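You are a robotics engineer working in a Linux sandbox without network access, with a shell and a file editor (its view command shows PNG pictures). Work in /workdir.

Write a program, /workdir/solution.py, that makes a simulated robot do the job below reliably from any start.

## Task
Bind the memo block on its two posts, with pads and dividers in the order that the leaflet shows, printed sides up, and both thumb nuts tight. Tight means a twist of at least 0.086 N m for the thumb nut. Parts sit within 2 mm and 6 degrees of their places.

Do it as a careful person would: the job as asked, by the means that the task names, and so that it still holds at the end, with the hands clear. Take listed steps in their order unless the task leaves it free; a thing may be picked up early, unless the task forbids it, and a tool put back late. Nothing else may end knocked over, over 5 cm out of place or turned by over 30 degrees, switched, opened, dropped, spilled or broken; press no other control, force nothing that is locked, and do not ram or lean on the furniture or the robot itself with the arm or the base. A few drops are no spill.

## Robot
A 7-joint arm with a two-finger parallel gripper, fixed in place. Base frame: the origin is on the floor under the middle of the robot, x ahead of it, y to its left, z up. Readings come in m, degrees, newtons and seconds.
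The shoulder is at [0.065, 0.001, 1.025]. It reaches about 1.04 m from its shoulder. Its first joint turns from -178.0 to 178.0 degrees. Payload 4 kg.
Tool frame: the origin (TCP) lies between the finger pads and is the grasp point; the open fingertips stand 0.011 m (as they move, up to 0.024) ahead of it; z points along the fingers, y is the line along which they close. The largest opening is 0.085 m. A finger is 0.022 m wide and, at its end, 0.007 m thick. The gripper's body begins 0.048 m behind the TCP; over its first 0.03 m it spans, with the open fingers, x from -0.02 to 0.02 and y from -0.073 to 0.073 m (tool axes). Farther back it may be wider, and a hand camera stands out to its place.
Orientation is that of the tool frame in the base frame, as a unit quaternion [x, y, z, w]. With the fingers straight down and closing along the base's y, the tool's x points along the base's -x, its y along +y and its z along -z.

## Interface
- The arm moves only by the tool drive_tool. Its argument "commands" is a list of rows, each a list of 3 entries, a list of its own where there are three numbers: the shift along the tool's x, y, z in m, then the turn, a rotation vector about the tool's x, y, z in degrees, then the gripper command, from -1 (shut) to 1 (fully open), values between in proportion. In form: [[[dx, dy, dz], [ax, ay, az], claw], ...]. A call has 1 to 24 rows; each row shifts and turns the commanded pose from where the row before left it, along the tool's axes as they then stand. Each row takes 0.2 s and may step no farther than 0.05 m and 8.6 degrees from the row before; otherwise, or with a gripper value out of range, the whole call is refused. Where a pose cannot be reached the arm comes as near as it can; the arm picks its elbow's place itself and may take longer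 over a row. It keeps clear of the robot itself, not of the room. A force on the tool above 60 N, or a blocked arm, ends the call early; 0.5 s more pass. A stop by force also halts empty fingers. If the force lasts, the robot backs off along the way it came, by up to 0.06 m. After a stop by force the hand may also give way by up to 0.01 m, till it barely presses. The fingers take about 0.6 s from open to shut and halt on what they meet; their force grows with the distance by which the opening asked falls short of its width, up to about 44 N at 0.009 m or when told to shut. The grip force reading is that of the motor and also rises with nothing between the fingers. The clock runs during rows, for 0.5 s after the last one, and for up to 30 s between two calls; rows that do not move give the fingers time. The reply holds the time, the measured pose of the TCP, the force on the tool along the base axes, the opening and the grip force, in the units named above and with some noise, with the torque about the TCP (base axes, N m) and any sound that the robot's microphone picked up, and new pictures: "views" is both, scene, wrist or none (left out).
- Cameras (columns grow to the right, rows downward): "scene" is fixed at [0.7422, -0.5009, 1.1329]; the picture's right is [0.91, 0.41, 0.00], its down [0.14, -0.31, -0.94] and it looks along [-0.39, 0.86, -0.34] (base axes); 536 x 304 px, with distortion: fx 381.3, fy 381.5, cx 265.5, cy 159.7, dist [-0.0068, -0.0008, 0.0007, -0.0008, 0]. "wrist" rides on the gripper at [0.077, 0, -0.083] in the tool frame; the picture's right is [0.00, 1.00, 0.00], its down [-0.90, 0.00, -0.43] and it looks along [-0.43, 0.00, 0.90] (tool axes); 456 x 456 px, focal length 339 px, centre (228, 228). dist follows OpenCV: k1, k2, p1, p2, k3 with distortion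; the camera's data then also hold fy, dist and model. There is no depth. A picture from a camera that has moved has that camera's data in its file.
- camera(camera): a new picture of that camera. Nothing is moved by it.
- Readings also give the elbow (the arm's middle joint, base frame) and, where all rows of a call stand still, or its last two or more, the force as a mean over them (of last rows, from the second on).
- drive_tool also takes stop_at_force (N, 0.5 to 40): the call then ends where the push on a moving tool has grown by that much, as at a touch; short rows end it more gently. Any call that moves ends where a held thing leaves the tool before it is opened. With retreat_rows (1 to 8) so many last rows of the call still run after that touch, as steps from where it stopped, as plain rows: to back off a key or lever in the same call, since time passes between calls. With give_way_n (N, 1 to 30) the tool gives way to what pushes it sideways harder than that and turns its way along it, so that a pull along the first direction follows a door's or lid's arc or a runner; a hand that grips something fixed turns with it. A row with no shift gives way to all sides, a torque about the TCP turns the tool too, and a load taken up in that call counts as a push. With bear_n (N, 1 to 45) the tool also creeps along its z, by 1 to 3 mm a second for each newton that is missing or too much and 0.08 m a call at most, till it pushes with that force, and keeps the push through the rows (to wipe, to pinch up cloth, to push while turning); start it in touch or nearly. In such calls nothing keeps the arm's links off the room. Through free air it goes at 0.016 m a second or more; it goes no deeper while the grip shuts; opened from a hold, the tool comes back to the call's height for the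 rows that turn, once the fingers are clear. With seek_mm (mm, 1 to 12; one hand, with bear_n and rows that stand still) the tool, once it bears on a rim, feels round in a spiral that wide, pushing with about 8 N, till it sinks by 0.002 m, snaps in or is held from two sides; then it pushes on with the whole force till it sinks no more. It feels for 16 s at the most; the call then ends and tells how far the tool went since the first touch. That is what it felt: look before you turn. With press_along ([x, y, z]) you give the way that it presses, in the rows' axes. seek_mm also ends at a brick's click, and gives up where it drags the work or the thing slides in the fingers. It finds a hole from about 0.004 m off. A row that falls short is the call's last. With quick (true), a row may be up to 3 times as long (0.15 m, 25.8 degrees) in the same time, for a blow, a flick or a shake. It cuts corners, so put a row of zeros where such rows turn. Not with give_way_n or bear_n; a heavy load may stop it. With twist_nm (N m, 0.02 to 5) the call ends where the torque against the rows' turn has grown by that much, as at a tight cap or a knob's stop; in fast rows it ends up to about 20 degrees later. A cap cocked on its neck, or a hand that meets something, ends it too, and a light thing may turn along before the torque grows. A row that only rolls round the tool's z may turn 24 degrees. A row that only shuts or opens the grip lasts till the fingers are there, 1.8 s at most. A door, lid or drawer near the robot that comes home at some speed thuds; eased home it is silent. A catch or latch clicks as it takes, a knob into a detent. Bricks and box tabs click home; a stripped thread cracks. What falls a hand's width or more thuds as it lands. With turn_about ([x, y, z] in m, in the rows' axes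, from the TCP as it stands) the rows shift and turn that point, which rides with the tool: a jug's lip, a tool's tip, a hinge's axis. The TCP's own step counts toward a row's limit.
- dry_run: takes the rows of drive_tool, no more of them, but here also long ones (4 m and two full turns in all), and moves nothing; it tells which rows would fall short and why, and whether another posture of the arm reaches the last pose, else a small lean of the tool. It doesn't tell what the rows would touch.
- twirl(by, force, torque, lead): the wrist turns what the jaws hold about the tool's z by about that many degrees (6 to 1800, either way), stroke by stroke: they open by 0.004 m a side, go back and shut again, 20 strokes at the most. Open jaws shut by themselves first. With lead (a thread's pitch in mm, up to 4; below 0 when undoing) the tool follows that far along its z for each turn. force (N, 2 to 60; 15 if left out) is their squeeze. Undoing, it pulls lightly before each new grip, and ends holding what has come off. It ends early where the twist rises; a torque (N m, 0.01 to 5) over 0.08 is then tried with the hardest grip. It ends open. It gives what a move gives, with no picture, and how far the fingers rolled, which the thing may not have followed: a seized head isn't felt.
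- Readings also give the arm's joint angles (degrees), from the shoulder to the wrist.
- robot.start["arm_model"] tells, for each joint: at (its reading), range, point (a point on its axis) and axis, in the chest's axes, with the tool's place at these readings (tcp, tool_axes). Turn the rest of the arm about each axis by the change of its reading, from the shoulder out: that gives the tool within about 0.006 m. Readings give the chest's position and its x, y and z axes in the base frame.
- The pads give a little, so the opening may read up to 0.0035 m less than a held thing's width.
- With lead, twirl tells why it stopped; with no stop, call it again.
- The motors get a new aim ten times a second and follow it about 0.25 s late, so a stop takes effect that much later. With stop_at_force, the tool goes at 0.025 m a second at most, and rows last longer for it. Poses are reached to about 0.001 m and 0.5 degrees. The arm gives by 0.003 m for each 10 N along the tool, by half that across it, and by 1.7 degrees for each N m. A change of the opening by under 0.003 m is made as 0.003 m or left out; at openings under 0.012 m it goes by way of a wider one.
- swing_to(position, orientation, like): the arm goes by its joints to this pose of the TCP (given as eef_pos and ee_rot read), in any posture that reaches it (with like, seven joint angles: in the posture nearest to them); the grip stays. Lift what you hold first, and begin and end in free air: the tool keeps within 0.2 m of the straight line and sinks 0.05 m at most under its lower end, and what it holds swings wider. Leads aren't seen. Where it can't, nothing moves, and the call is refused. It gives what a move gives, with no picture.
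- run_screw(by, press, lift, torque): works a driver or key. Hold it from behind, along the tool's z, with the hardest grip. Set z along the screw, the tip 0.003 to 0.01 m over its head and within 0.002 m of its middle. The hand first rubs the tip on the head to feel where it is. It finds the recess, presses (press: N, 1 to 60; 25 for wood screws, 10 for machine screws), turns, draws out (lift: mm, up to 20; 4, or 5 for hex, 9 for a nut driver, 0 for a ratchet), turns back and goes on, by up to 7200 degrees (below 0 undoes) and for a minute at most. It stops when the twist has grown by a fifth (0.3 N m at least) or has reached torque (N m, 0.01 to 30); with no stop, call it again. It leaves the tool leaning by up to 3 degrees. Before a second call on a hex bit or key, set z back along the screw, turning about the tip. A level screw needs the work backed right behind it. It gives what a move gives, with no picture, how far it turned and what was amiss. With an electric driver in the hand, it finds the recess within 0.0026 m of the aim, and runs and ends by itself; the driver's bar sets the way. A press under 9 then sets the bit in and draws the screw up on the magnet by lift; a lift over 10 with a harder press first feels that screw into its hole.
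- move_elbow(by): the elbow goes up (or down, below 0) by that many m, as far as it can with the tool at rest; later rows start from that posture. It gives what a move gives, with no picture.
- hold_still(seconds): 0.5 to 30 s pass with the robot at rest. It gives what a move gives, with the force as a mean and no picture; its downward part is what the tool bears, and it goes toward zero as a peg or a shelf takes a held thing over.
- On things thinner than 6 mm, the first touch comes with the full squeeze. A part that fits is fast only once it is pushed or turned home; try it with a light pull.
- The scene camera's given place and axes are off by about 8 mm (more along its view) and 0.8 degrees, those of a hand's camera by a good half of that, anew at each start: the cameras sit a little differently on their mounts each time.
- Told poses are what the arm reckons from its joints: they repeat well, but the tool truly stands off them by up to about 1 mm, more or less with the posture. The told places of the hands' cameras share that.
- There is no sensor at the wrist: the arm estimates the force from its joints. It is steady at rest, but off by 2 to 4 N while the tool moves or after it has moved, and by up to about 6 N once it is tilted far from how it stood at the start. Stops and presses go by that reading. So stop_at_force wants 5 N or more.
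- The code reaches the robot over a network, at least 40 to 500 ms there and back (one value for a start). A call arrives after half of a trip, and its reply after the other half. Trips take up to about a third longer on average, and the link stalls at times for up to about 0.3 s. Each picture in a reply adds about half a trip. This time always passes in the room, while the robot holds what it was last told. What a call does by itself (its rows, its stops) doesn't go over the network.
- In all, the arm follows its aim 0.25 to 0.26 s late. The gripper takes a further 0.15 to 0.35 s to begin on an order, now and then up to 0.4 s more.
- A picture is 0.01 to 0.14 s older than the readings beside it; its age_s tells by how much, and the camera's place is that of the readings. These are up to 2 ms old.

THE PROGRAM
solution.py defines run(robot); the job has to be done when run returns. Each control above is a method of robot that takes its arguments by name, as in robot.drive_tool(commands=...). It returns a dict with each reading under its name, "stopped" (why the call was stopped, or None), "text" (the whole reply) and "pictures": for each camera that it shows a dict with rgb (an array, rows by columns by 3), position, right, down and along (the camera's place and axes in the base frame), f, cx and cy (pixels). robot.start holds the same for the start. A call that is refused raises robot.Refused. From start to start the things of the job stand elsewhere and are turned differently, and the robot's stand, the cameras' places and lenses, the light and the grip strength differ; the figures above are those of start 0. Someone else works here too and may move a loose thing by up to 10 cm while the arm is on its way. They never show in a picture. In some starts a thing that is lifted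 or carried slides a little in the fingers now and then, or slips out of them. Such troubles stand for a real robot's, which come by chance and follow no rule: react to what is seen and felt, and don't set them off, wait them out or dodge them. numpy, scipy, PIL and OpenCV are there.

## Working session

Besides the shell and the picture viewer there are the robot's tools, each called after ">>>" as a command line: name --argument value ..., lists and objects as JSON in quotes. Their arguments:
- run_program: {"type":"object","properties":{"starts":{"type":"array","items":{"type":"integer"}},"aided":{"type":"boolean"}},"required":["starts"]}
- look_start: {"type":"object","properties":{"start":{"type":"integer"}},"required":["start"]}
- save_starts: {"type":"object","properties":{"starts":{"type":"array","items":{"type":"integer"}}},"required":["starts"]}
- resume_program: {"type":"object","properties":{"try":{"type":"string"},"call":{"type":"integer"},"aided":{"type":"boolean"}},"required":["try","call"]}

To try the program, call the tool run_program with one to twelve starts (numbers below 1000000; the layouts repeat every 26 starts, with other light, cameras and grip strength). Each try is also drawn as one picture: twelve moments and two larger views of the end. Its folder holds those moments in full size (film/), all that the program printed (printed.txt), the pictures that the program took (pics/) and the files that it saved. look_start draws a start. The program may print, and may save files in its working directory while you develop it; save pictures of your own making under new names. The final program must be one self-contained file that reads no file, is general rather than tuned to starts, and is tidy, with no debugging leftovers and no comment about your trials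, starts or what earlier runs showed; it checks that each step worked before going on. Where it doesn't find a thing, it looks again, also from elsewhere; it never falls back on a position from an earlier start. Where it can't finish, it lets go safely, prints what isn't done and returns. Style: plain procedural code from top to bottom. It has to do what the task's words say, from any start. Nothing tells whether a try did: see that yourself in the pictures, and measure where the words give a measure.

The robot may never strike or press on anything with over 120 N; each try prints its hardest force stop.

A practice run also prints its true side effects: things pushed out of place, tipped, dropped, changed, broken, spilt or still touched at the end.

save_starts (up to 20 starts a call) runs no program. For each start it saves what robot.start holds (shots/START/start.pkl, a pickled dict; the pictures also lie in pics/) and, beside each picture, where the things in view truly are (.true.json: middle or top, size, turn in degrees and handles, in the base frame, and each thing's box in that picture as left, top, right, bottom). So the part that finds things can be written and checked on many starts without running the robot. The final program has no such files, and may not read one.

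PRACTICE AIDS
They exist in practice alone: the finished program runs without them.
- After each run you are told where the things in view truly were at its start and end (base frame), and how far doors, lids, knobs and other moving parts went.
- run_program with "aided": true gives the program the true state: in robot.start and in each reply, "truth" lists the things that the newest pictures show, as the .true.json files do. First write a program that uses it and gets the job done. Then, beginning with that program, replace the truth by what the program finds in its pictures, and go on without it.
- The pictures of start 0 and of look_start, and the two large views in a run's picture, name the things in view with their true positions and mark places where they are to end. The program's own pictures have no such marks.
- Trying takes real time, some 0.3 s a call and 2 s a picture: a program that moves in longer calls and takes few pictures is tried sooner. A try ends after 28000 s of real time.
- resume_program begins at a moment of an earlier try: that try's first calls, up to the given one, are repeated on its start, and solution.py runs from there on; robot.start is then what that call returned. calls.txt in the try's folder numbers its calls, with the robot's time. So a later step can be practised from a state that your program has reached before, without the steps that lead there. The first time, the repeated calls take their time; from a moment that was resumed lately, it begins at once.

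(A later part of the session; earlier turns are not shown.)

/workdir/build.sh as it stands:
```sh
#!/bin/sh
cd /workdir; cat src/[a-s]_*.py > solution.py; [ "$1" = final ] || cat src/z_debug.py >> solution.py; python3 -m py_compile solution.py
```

View /workdir/tmp/m.png

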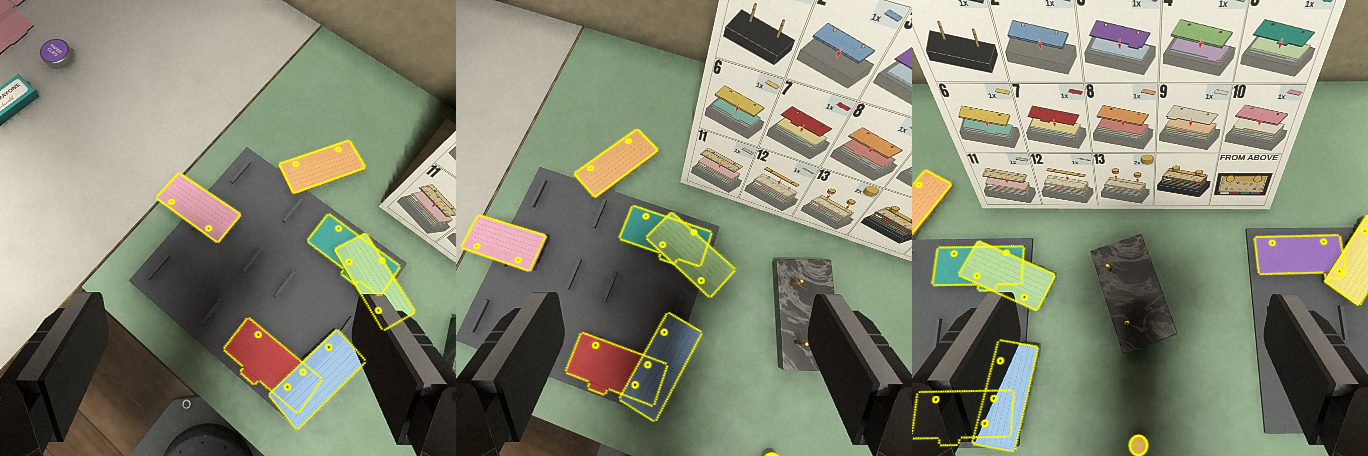

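```bash
cd /workdir && ./build.sh && wc -l solution.py src/*.py && cat src/k_steps.py
```

```text
  2059 solution.py
    30 src/a_head.py
    41 src/b_things.py
    90 src/c_geom.py
   126 src/d_arm.py
    95 src/e_cam.py
    74 src/f_shapes.py
    53 src/g_see.py
   198 src/h_find.py
   360 src/i_scene.py
   395 src/j_plan.py
   528 src/k_steps.py
    41 src/t_collect.py
    15 src/t_creep.py
    17 src/t_flip.py
    61 src/t_mech.py
    15 src/t_mech2.py
    24 src/t_mech3.py
    31 src/t_mech4.py
    37 src/t_mech5.py
    69 src/z_debug.py
  4359 total


# ---------------------------------------------------------------- looking around

def look(job):
    """A picture from the hand camera, once the arm has come to rest."""
    drive(job, [job.aim], views='wrist')
    view = job.view = make_view(job.reading['pictures']['wrist'], job.reading['finger_gap'])
    view.camera = nudged(view.told, job.mount)
    job.bias, job.tool = job.bias + (view.tool - job.tool)[:3, 3], view.tool
    if job.green is not None:
        label_view(view, job.green)
    return view


def look_at(job, point, distance=0.21):
    goal = viewpoint(job, point, distance)
    if goal is not None:
        travel(job, goal)
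    return look(job)


def high_pose(direction, lean, radius=0.46, height=0.48):
    axes = fingers_down(direction, lean)
    return pose(SHOULDER * [1, 1, 0] + radius * toward(direction) + (TABLE_Z + height) * UP - axes @ CAMERA_AT, axes)


def survey(job, directions=(-40, -20, 0, 20, 40), **placing):
    """Pictures of the whole table from high above it."""
    if bearing(job.aim[:3, 3]) > job.bearing:
        directions = directions[::-1]
    views = []
    for direction in directions:
        goal = high_pose(job.bearing + direction, **{'lean': 40, **placing})
        (move if job.aim[2, 3] > TABLE_Z + 0.3 else travel)(job, goal)
        views.append(look(job))
    return views


def touch_base(job):
    """The height of the base's top, by a touch with the fingertips, or None if it isn't where it should be."""
    axes, corner = fingers_down(bearing(job.base.pose[:3, 3]) + 30, 14), np.array([-0.011, 0, tip_ahead(0.01)])
    on_top = pose(apply(job.base.pose, (0, -0.012, 0)) - axes @ corner, axes)
    travel(job, shifted(on_top, 0.06 * UP), gap=0.012)
    move(job, shifted(on_top, 0.015 * UP))
    touched = feel(job, -0.023 * UP, 5.0) > 2 * MM
    level = apply(job.tool, corner)[2]
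    move(job, shifted(on_top, 0.06 * UP))
    return level if touched and abs(level - TABLE_Z - BASE_HEIGHT) < 0.006 else None


def calibrate_at_base(job, earlier, pairs):
    """Finds the camera's mount and the table's height exactly, from three views of the base and a touch on its top."""
    middle, views = job.base.pose[:3, 3], []
    for yaw in (-110, 0, 110):
        travel(job, pose(middle + 0.11 * UP, fingers_down(bearing(middle) + yaw)))
        views.append(look(job))
    found = [job.base.pose for view in views if find_base(job, [view])]
    level = touch_base(job) if len(found) == 3 and np.ptp(found, axis=0).max() < 0.05 else None
    if level is None:
        return False
    top = grid(job.base.half, 0.018).reshape(-1, 3)
    pixels = [project(view, apply(fit(job.base, T, [view], (), UNCALIBRATED)[0], top)) for T, view in zip(found, views)]
    level_pairs = [Record(a=views[i], b=views[i - 1], at_a=pixels[i], at_b=pixels[i - 1]) for i in range(3)]
    job.table_z, job.mount = level - BASE_HEIGHT, fit_mount(earlier + views, pairs, level_pairs, level)
    return find_base(job, views)


def take_stock(job):
    """Finds the leaflet, the boards, the base and the loose things, and reads the order. Tells whether that has worked."""
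    move(job, shifted(job.aim, max(TABLE_Z + 0.33 - job.aim[2, 3], 0) * UP), gap=FULL_GAP)
    swing(job, high_pose(job.bearing + np.copysign(40, bearing(job.aim[:3, 3]) - job.bearing), 40))
    views = survey(job)
    move(job, high_pose(job.bearing, 64, radius=0.42))
    views.append(look(job))
    swing(job, high_pose(job.bearing, 20))
    job.green, pairs = table_colour(views[:5]), shared_spots(views)
    job.mount = fit_mount(views, pairs)
    for view in views:
        label_view(view, job.green)
    if not find_leaflet(job, views, pairs):
        return False
    map_table(job, views[:5])
    if not (find_base(job, views[:5]) and calibrate_at_base(job, views, pairs)):
        return False
    find_leaflet(job, views, pairs)
    map_table(job, views[:5])
    refresh(job, views[:5])
    job.order = read_order(job, views[5]) + ['cover', 'strip']
    return True


def look_for(job, thing):
    """Looks for a thing that has gone from its place: near there, on the memo block, and then all over the table."""
    if thing.last_seen is not None:
        refresh(job, [look_at(job, np.array([*thing.last_seen[:2], job.table_z]), 0.33)])
    if thing.pose is None:
        view = look_at(job, job.base.pose[:3, 3], 0.26)
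        for height in np.linspace(stack_height(job), POST_TOP, 3) + thing.thick:
            if thing.pose is None:
                thing.pose = job.base.pose @ pose((0, 0, height))
                refresh(job, [view])
    if thing.pose is None:
        refresh(job, survey(job))
    if thing.pose is None:
        refresh(job, survey(job, (-52, -30, -10, 10, 30, 52), lean=30, radius=0.53, height=0.44))
    return thing.pose is not None


def held_box(job, view):
    """Boxes around what the hand holds."""
    if job.held is None:
        return []
    (x, y), tab, T = job.held.half + 1.5 * MM, job.held.tab, view.tool @ job.grip
    boxes = [corners_of((-x, -y, -job.held.thick), (x, y, 0))]
    if tab is not None:
        boxes.append(corners_of((tab - 0.014, -y - 0.008, -job.held.thick), (tab + 0.014, -y, 0)))
    return [apply(T, box) for box in boxes]


def look_for_base(job):
    """Looks for the base, which isn't where it was, from higher up and on both sides of what the hand holds."""
    for distance, aside in ((0.3, 0.11), (0.3, -0.11), (0.42, 0.18), (0.42, -0.18)):
        goal = viewpoint(job, job.base.pose[:3, 3], distance, aside)
        if goal is not None and travel(job, goal):
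            view = look(job)
            if find_base(job, [view], held_box(job, view)):
                return True
    return False


# ---------------------------------------------------------------- picking up and setting down

def refit_held(job, view, fresh=False):
    """Fits the held thing in the fingers. Tells how far it has shifted there, or None if it isn't seen."""
    thing, expected = job.held, view.tool @ job.grip
    if thing.on_side:
        return 0.0
    slack = SAGGING if thing.name == 'nut' else IN_FINGERS if job.grasp.square else slack_for(thing, FREE)
    ends = [(-POST_X, 0, 0), (POST_X, 0, 0)] if len(thing.holes) else [(0, 0, 0)]
    start = right_way_round(thing, expected, [view], None) if fresh and thing.name != 'strip' else expected
    before = fit(thing, start, [view], None, FIXED, 0)[1]
    T, share = max((fit(thing, start, [view], None, slack, miss) for miss in (0.002, 0.005, 0.012)), key=lambda entry: entry[1])
    if max(share, before) < (0.75 if thing.name == 'nut' and fresh and not thing.failed else 0.5):
        return None
    if fresh or share > before + 0.04:
        job.grip = inverse(view.tool) @ T
    job.dbg = before, share
    return np.linalg.norm(apply(view.tool @ job.grip, ends) - apply(start, ends), axis=1).max()


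def let_go(job):
    """Opens the fingers, lifts the hand clear, and counts what it held as loose again."""
    thing, place = job.held, job.tool @ job.grip
    kept = holding(job)
    set_gap(job, max(2 * thing.half[1], job.reading['finger_gap']) + OPEN_BY)
    job.held, thing.pose, thing.last_seen = None, place if kept else None, place[:3, 3]
    job.loose = sorted([*job.loose, thing], key=lambda other: (other.name == 'nut', other.name == 'strip'))
    move(job, shifted(job.aim, 0.012 * UP), shifted(job.aim, max(0.035, job.base.pose[2, 3] + 0.035 - job.aim[2, 3]) * UP), step=0.015)


def set_down(job):
    """Lays the held thing on a free place."""
    goal = parking_pose(job, job.held) if holding(job) else None
    if goal is not None and travel(job, shifted(goal, 0.025 * UP)) and holding(job):
        refit_held(job, look(job))
        room = least_room(job, slabs_of(job), [job.aim], load_points(job))
        feel(job, -(room - 1.5 * MM) * UP)
    elif holding(job):
        feel(job, -least_room(job, slabs_of(job), [job.aim], load_points(job)) * UP)
    let_go(job)


def turn_over(job):
    """Stands the held sheet on its end, tilts it past upright and lets it sink onto its other face."""
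    goal = toppling_pose(job, job.held)
    if goal is None or not (travel(job, shifted(goal, 0.02 * UP)) and holding(job)):
        return set_down(job)
    feel(job, -0.02 * UP)
    set_gap(job, 2 * job.held.half[1] + 2 * OPEN_BY)
    turn_face(job.held)
    let_go(job)


def stand_up(job):
    """Tips the held nut from its cap onto its side, and from its side onto its hub. For each quarter turn the fingers
    take it from the ground leaning back, and put it down leaning forward."""
    nut, place = job.held, tipping_place(job)
    if place is None or not (travel(job, shifted(place @ inverse(job.grip), 0.02 * UP)) and holding(job)):
        return set_down(job)
    feel(job, -0.019 * UP)
    rocking = [tips_over(place, yaw_of(job.aim), lean) for lean in np.linspace(*NUT_TIPPING, 5)]
    for _ in range(1 if nut.on_side else 2):
        set_gap(job, 2 * nut.half[1] + OPEN_BY)
        move(job, *(shifted(T, 0.004 * UP) for T in rocking[::-1] if T[2, 0] < job.aim[2, 0] + 0.01))
        feel(job, (rocking[0] - job.tool)[:3, 3])
        set_gap(job, 2 * nut.half[1] - SQUEEZE_BY)
        move(job, *(shifted(T, 0.006 * UP) for T in rocking))
        feel(job, (rocking[-1] - job.tool)[:3, 3])
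    job.grip, nut.on_side = inverse(job.tool) @ place, False
    let_go(job)


def slide_free(job, thing):
    """Slides a thing that can't be taken where it lies to where it can. Tells whether that was tried."""
    plan = plan_slide(job, thing)
    if plan is None or not travel(job, shifted(plan.start, 0.03 * UP), gap=0.012):
        return False
    move(job, shifted(plan.start, 0.01 * UP))
    feel(job, -(0.01 if plan.pushing else 0.014) * UP)
    if plan.pushing:
        feel(job, plan.shift, 12.0)
    else:
        move(job, shifted(job.aim, plan.shift), step=0.005, bear_n=8.0, press_along=(-job.tool[2, :3]).tolist())
    job.aim, thing.pose, thing.failed = job.tool, shifted(thing.pose, 0.7 * plan.shift), []
    move(job, shifted(job.aim, 0.04 * UP))
    return True


def clear_away(job, thing, depth):
    """Moves a thing that is in the way to a free place. Tells whether it has been moved."""
    taken = depth < 3 and pick_up(job, thing, False, depth + 1)
    if taken:
        set_down(job)
    return taken


def uncover(job, thing, views, depth):
    """Tells whether anything lies on the thing, and if so moves one such thing away."""
    on_top = lying_on(job, thing, views)
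    if on_top:
        clear_away(job, on_top[0], depth)
    return bool(on_top)


def unearth(job, thing):
    """Looks for a lost thing. While it isn't seen, the sheets are moved aside, first those nearest to where it last showed."""
    if look_for(job, thing):
        return True
    sheets = [other for other in job.loose if other.pose is not None and other.name not in ('nut', 'strip')]
    for other in sorted(sheets, key=lambda other: 0 if thing.last_seen is None else np.linalg.norm(other.last_seen - thing.last_seen)):
        thing.last_seen = other.last_seen
        for _ in range(3):
            if thing.pose is not None or other.pose is None or clear_away(job, other, 0):
                break
        refresh(job, [look_at(job, thing.last_seen, 0.3)])
        if thing.pose is not None:
            return True
    return look_for(job, thing)


def pick_up(job, thing, to_bind, depth=0):
    """One try at taking the thing; another thing may have to be moved out of its way instead."""
    before = thing.pose
    views = [look_at(job, before[:3, 3])]
    if thing.name == 'nut' and on_base(job, before):
        find_base(job, views)
    refresh(job, views)
    if thing.pose is None or np.linalg.norm(thing.pose[:3, 3] - before[:3, 3]) > 0.03:
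        return False
    if uncover(job, thing, views, depth):
        return False
    check_face(thing, views[0])
    plan, before = best_grasp(job, thing, to_bind), thing.pose
    if plan is None or not plan.square:
        beside = [other for other in job.loose if other is not thing and other.pose is not None
                  and np.linalg.norm(other.pose[:3, 3] - before[:3, 3]) < 0.14 and plan_grasps(job, thing, [other])
                  and not any(top is thing for top in lying_on(job, other, views))]
        if beside and clear_away(job, beside[0], depth):
            return False
    stuck = plan is None or len(thing.failed) > (2 if plan.square else 0)
    if stuck and slide_free(job, thing) or plan is None or not approach(job, thing, plan):
        return False

    views.append(look(job))
    refresh(job, views[1:])
    if thing.pose is None or np.linalg.norm(thing.pose[:2, 3] - before[:2, 3]) > (0.006 if thing.name == 'nut' else 0.004):
        return False
    thing.pose = thing.pose if thing.on_side else exact_pose(job, thing, before, views)
    if uncover(job, thing, views, depth):
        return False
    if is_mistaken(thing, views):
        thing.pose, thing.ruled_out = None, [*thing.ruled_out, thing.pose]
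        return False
    check_face(thing, views[1])
    plan = best_grasp(job, thing, to_bind)
    if plan is None:
        slide_free(job, thing)
    return plan is not None and grasp(job, thing, plan)


def approach(job, thing, plan):
    """Brings the open fingers to just above the grasp. One that the arm can't get to counts as failed."""
    there = travel(job, shifted(plan.tool, 0.03 * plan.up), gap=plan.width + OPEN_BY)
    thing.failed += [] if there else [plan]
    return there


def grasp(job, thing, plan):
    """Takes the thing as planned and lifts it. Tells whether it is then seen in the fingers."""
    if not approach(job, thing, plan):
        return False
    settle_at(job, shifted(plan.tool, (plan.depth + 0.004) * plan.up))
    short = feel(job, (plan.tool - job.tool)[:3, 3] - min(len(thing.failed), 2) * 0.5 * MM * plan.up)
    job.held, job.grip, job.grasp = thing, inverse(job.tool) @ thing.pose, plan
    job.loose = [other for other in job.loose if other is not thing]
    if thing.name == 'nut' and on_post(job, thing.pose):
        if not take_off(job):
            let_go(job)
        return False
    if short < max(plan.depth - MM, 1.5 * MM):
        set_gap(job, 2 * thing.half[1] - SQUEEZE_BY)
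        job.grip = inverse(job.tool) @ thing.pose
        if holding(job):
            lift = job.base.pose[2, 3] + POST_TOP + 0.015 - thing.pose[2, 3] if on_base(job, thing.pose) else 0.0
            move(job, shifted(job.aim, 0.008 * plan.up), shifted(job.aim, 0.008 * plan.up + max(lift, 0.024) * UP), step=0.008)
    if holding(job) and refit_held(job, look(job), fresh=True) is not None and holding(job):
        return True
    thing.failed.append(plan)
    set_down(job)
    return False


# ---------------------------------------------------------------- binding

def hover_over_posts(job):
    """Brings the held thing to just above its posts, after a look at the base from beside it. Gives that pose, or None."""
    thing = job.held
    for _ in range(4):
        goal = placing_pose(job, thing, job.grip)
        beside = None if goal is None else sighting_pose(job, goal)
        if beside is None or not (travel(job, beside) and holding(job)):
            return None
        view = look(job)
        if refit_held(job, view) is None:
            return None
        if not refit_base(job, view, held_box(job, view)):
            if not (find_base(job, [view], held_box(job, view)) or look_for_base(job)):
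                return None
            continue
        for _ in range(3):
            goal = placing_pose(job, thing, job.grip)
            if goal is None or not (move(job, shifted(goal, 0.004 * UP), goal, step=0.018) and holding(job)):
                return None
            slid = refit_held(job, look(job))
            if slid is None or not holding(job):
                return None
            if slid < 0.7 * MM:
                return placing_pose(job, thing, job.grip)
    return None


def is_seated(job, part):
    """Looks at a part that has been let go on the posts. Tells whether it is there, and whether it lies flat (None if glare hides that)."""
    view = look_at(job, job.base.pose[:3, 3] + stack_height(job) * UP, 0.19)
    T, share = fit(job.base, job.base.pose, [view], [box_of(part, seat_of(job, part)), *stack_boxes(job)], LEVEL, 0.004)
    job.base.pose = T if share > 0.5 else job.base.pose
    seat, posts = seat_of(job, part), post_boxes(job)
    flat, flat_share = fit(part, seat, [view], posts, LEVEL, 0.004, with_bores=False)
    starts = [flat, shifted(seat, 0.006 * UP), seat @ pose((0, 0.001, 0.007), turn('x', 15))] * (part.name != 'strip')
    raised, share = max((fit(part, T, [view], posts, FREE, with_bores=False) for T in starts), key=lambda entry: entry[1], default=(seat, 0))
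    lies_flat = True if flat_share > max(0.5, share - 0.15) else False if share > 0.7 else None
    part.pose = {True: flat, False: raised, None: seat}[lies_flat]
    off = np.linalg.norm((apply(part.pose, part.holes) - apply(seat, part.holes))[:, :2], axis=1).max()
    shows = face_share(part, part.pose, [view], part.colours + [LABELS.index('glare')], posts)
    part.off = flat_share, share, off, shows, angle_between(raised[:3, 2], UP), raised[2, 3] - seat[2, 3]
    return shows > 0.2 and off < 5 * MM, lies_flat


def press_down(job, part):
    """Presses a part that hangs on the posts down onto the stack, with the shut fingers between the posts, nearer its higher end.
    Tells whether the fingers have come down to where it is to lie."""
    higher = np.sign(part.pose[2, 0] * (part.pose[:3, 0] @ job.base.pose[:3, 0]))
    spot = apply(job.base.pose, (0.015 * higher, POST_Y, stack_height(job) + part.thick))
    yaws = heading(job.base.pose[:3, 0]) + np.array([-90, 90])
    goal = pose(spot + tip_ahead(0) * UP, fingers_down(min(yaws, key=lambda yaw: abs(wrap(yaw - bearing(spot))))))
    above = shifted(goal, (POST_TOP - stack_height(job) + 0.012) * UP)
    if not travel(job, above, gap=0.012):
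        return False
    short = feel(job, (goal - above)[:3, 3] - 0.003 * UP, 14.0)
    move(job, above, step=0.02)
    return short < 0.005


def thread_on(job):
    """Lowers the held part over both posts and lets it go. Tells whether it then lies on the stack."""
    part = job.held
    for _ in range(3):
        hover = hover_over_posts(job)
        if hover is None:
            break
        down = apply(hover, load_points(job))[:, 2].min() - (seat_of(job, part)[2, 3] - part.thick) - MM
        depth = min(HOVER + 0.0045, down)
        sunk = ease_down(job, hover, apply(job.grip, part.holes), depth)
        slid = refit_held(job, look(job))
        if sunk > depth - 1.5 * MM and slid is not None and slid < 2 * MM:
            move(job, shifted(job.aim, -max(down - sunk, 0) * UP), step=0.005, stop_at_force=14.0)
            let_go(job)
            on_posts, lies_flat = is_seated(job, part)
            if on_posts and not lies_flat:
                felt_flat = press_down(job, part)
                on_posts, lies_flat = is_seated(job, part)
                return on_posts and (felt_flat if lies_flat is None else lies_flat)
            return on_posts
        move(job, shifted(hover, 0.01 * UP), step=0.01)
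    set_down(job)
    return False


def twirl(job, **how):
    """Turns the nut between the fingers. Tells by how many turns, and whether its twist has stopped that."""
    note(job, job.robot.twirl(lead=np.copysign(THREAD_LEAD, how['by']), **how))
    job.gap = job.reading['finger_gap']
    return abs(job.reading['fingers rolled']) / 360, 'rose' in (job.reading['stopped'] or '')


def tighten(job):
    """Runs the nut down with the fingertips kept clear of the strip, and tries it with a harder squeeze till it gives no more.
    Tells whether it is all the way down and tight."""
    turns, seated = 0.0, False
    while turns < FULL_TURNS + 2:
        tips = job.base.pose[2, 3] + POST_TOP - min(turns, 2.5) * THREAD_LEAD * MM
        lack = tips + tip_ahead(2 * job.held.half[1]) - job.tool[2, 3]
        if lack > MM:
            settle_at(job, shifted(job.tool, lack * UP))
        stroke = dict(by=60, force=30) if seated or turns > FULL_TURNS else dict(by=1800, force=15)
        rolled, stopped = twirl(job, torque=NUT_TWIST, **stroke)
        if job.gap < 2 * job.held.half[1]:
            return False
        if seated and stopped and rolled < 0.04:
            return turns > FULL_TURNS - 2
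        turns += max(rolled, 0.04)
        seated = stopped or seated and turns > FULL_TURNS - 0.4
    return seated


def take_off(job):
    """Undoes a nut that hasn't run down as it should, and lays it aside. Tells whether it is off the post."""
    width = 2 * job.held.half[1]
    for _ in range(4 * (job.gap > width)):
        twirl(job, by=-1800, force=15)
        if job.reading['stopped']:
            break
    if job.gap > width + 2 * MM and 'nothing' not in (job.reading['stopped'] or ''):
        return False
    job.gap = width + (-SQUEEZE_BY if holding(job) else OPEN_BY)
    move(job, shifted(job.aim, 0.04 * UP), step=0.01)
    set_down(job)
    return True


def start_nut(job):
    """Lowers the held nut onto the free post; if it rests on the post's tip, rubs it round in a small spiral.
    Gives the hover pose once the nut has sunk over the tip, or else None."""
    hover = hover_over_posts(job)
    if hover is None:
        return None
    sunk, middle = ease_down(job, hover, job.grip[None, :3, 3], HOVER + 0.006), job.aim
    over_tip = min(sunk, HOVER) + 1.1 * MM
    for k in range(16):
        if sunk > over_tip:
            break
        drive(job, [shifted(middle, (0.7 + 0.1 * k) * MM * toward(50 * k))])
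        sunk = hover[2, 3] - job.tool[2, 3]
    if over_tip < sunk < HOVER + 0.005:
        return hover
    move(job, shifted(hover, 0.01 * UP), step=0.01)
    return None


def screw_on(job):
    """Starts the held nut on the free post and turns it down tight. Tells whether it is on for good."""
    hover, post = start_nut(job), pose(seat_of(job, job.held)[:3, 3])
    if hover is None:
        set_down(job)
        return False
    follow(job, [post @ pose(np.zeros(3), turn('z', -8 * k)) @ inverse(post) @ job.aim for k in range(1, 13)])
    set_gap(job, 2 * job.held.half[1] + OPEN_BY)
    settle_at(job, pose((*post[:2, 3], job.base.pose[2, 3] + POST_TOP + tip_ahead(2 * job.held.half[1])), hover[:3, :3]))
    if not tighten(job):
        if take_off(job):
            return False
        print('Not done for sure: a nut sits fast on its post, but has not run down as it should.')
    job.held = None
    move(job, shifted(job.aim, 0.04 * UP), step=0.01)
    return True


def bind(job, thing):
    """Puts one part or nut on, with as many tries as it takes within reason."""
    for _ in range(20):
        if thing.pose is None and not unearth(job, thing):
            return False
        if not pick_up(job, thing, True):
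            continue
        if thing.name == 'nut' and (thing.on_side or bore_contrast(job.view.tool @ job.grip, job.view) > 2.2):
            stand_up(job)
        elif not job.grasp.direct:
            set_down(job)
        elif thing.upside_down:
            turn_over(job)
        elif thing.name == 'nut':
            if screw_on(job):
                job.nuts_on.append(free_posts(job)[0])
                return True
        elif thread_on(job):
            job.loose = [other for other in job.loose if other is not thing]
            job.stack.append(thing)
            return True
    return False


def run(robot):
    parts, nuts = make_parts(), [make_nut(), make_nut()]
    job = Record(robot=robot, gap=FULL_GAP, bias=np.zeros(3), mount=np.zeros(6), green=None, table_z=TABLE_Z, held=None, stack=[], nuts_on=[],
                 loose=[*parts.values(), *nuts], bearing=table_bearing(robot.start['pictures']['scene']),
                 leaflet=make_thing('leaflet', ['white', 'grey'], (0.42, 0.3, 0.001)),
                 base=make_thing('base', ['grey', 'white', 'cream'], (0.1391, 0.0734, BASE_HEIGHT)))
    note(job, robot.start)
    if not any(take_stock(job) for _ in range(3)):
        print('Not done: the leaflet or the base was not found.')
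        return
    things = [parts[name] for name in job.order] + nuts
    for done, thing in enumerate(things):
        if not bind(job, thing):
            print('Not done:', ', '.join(rest.name for rest in things[done:]))
            break
    travel(job, high_pose(job.bearing, 20), gap=FULL_GAP)
```

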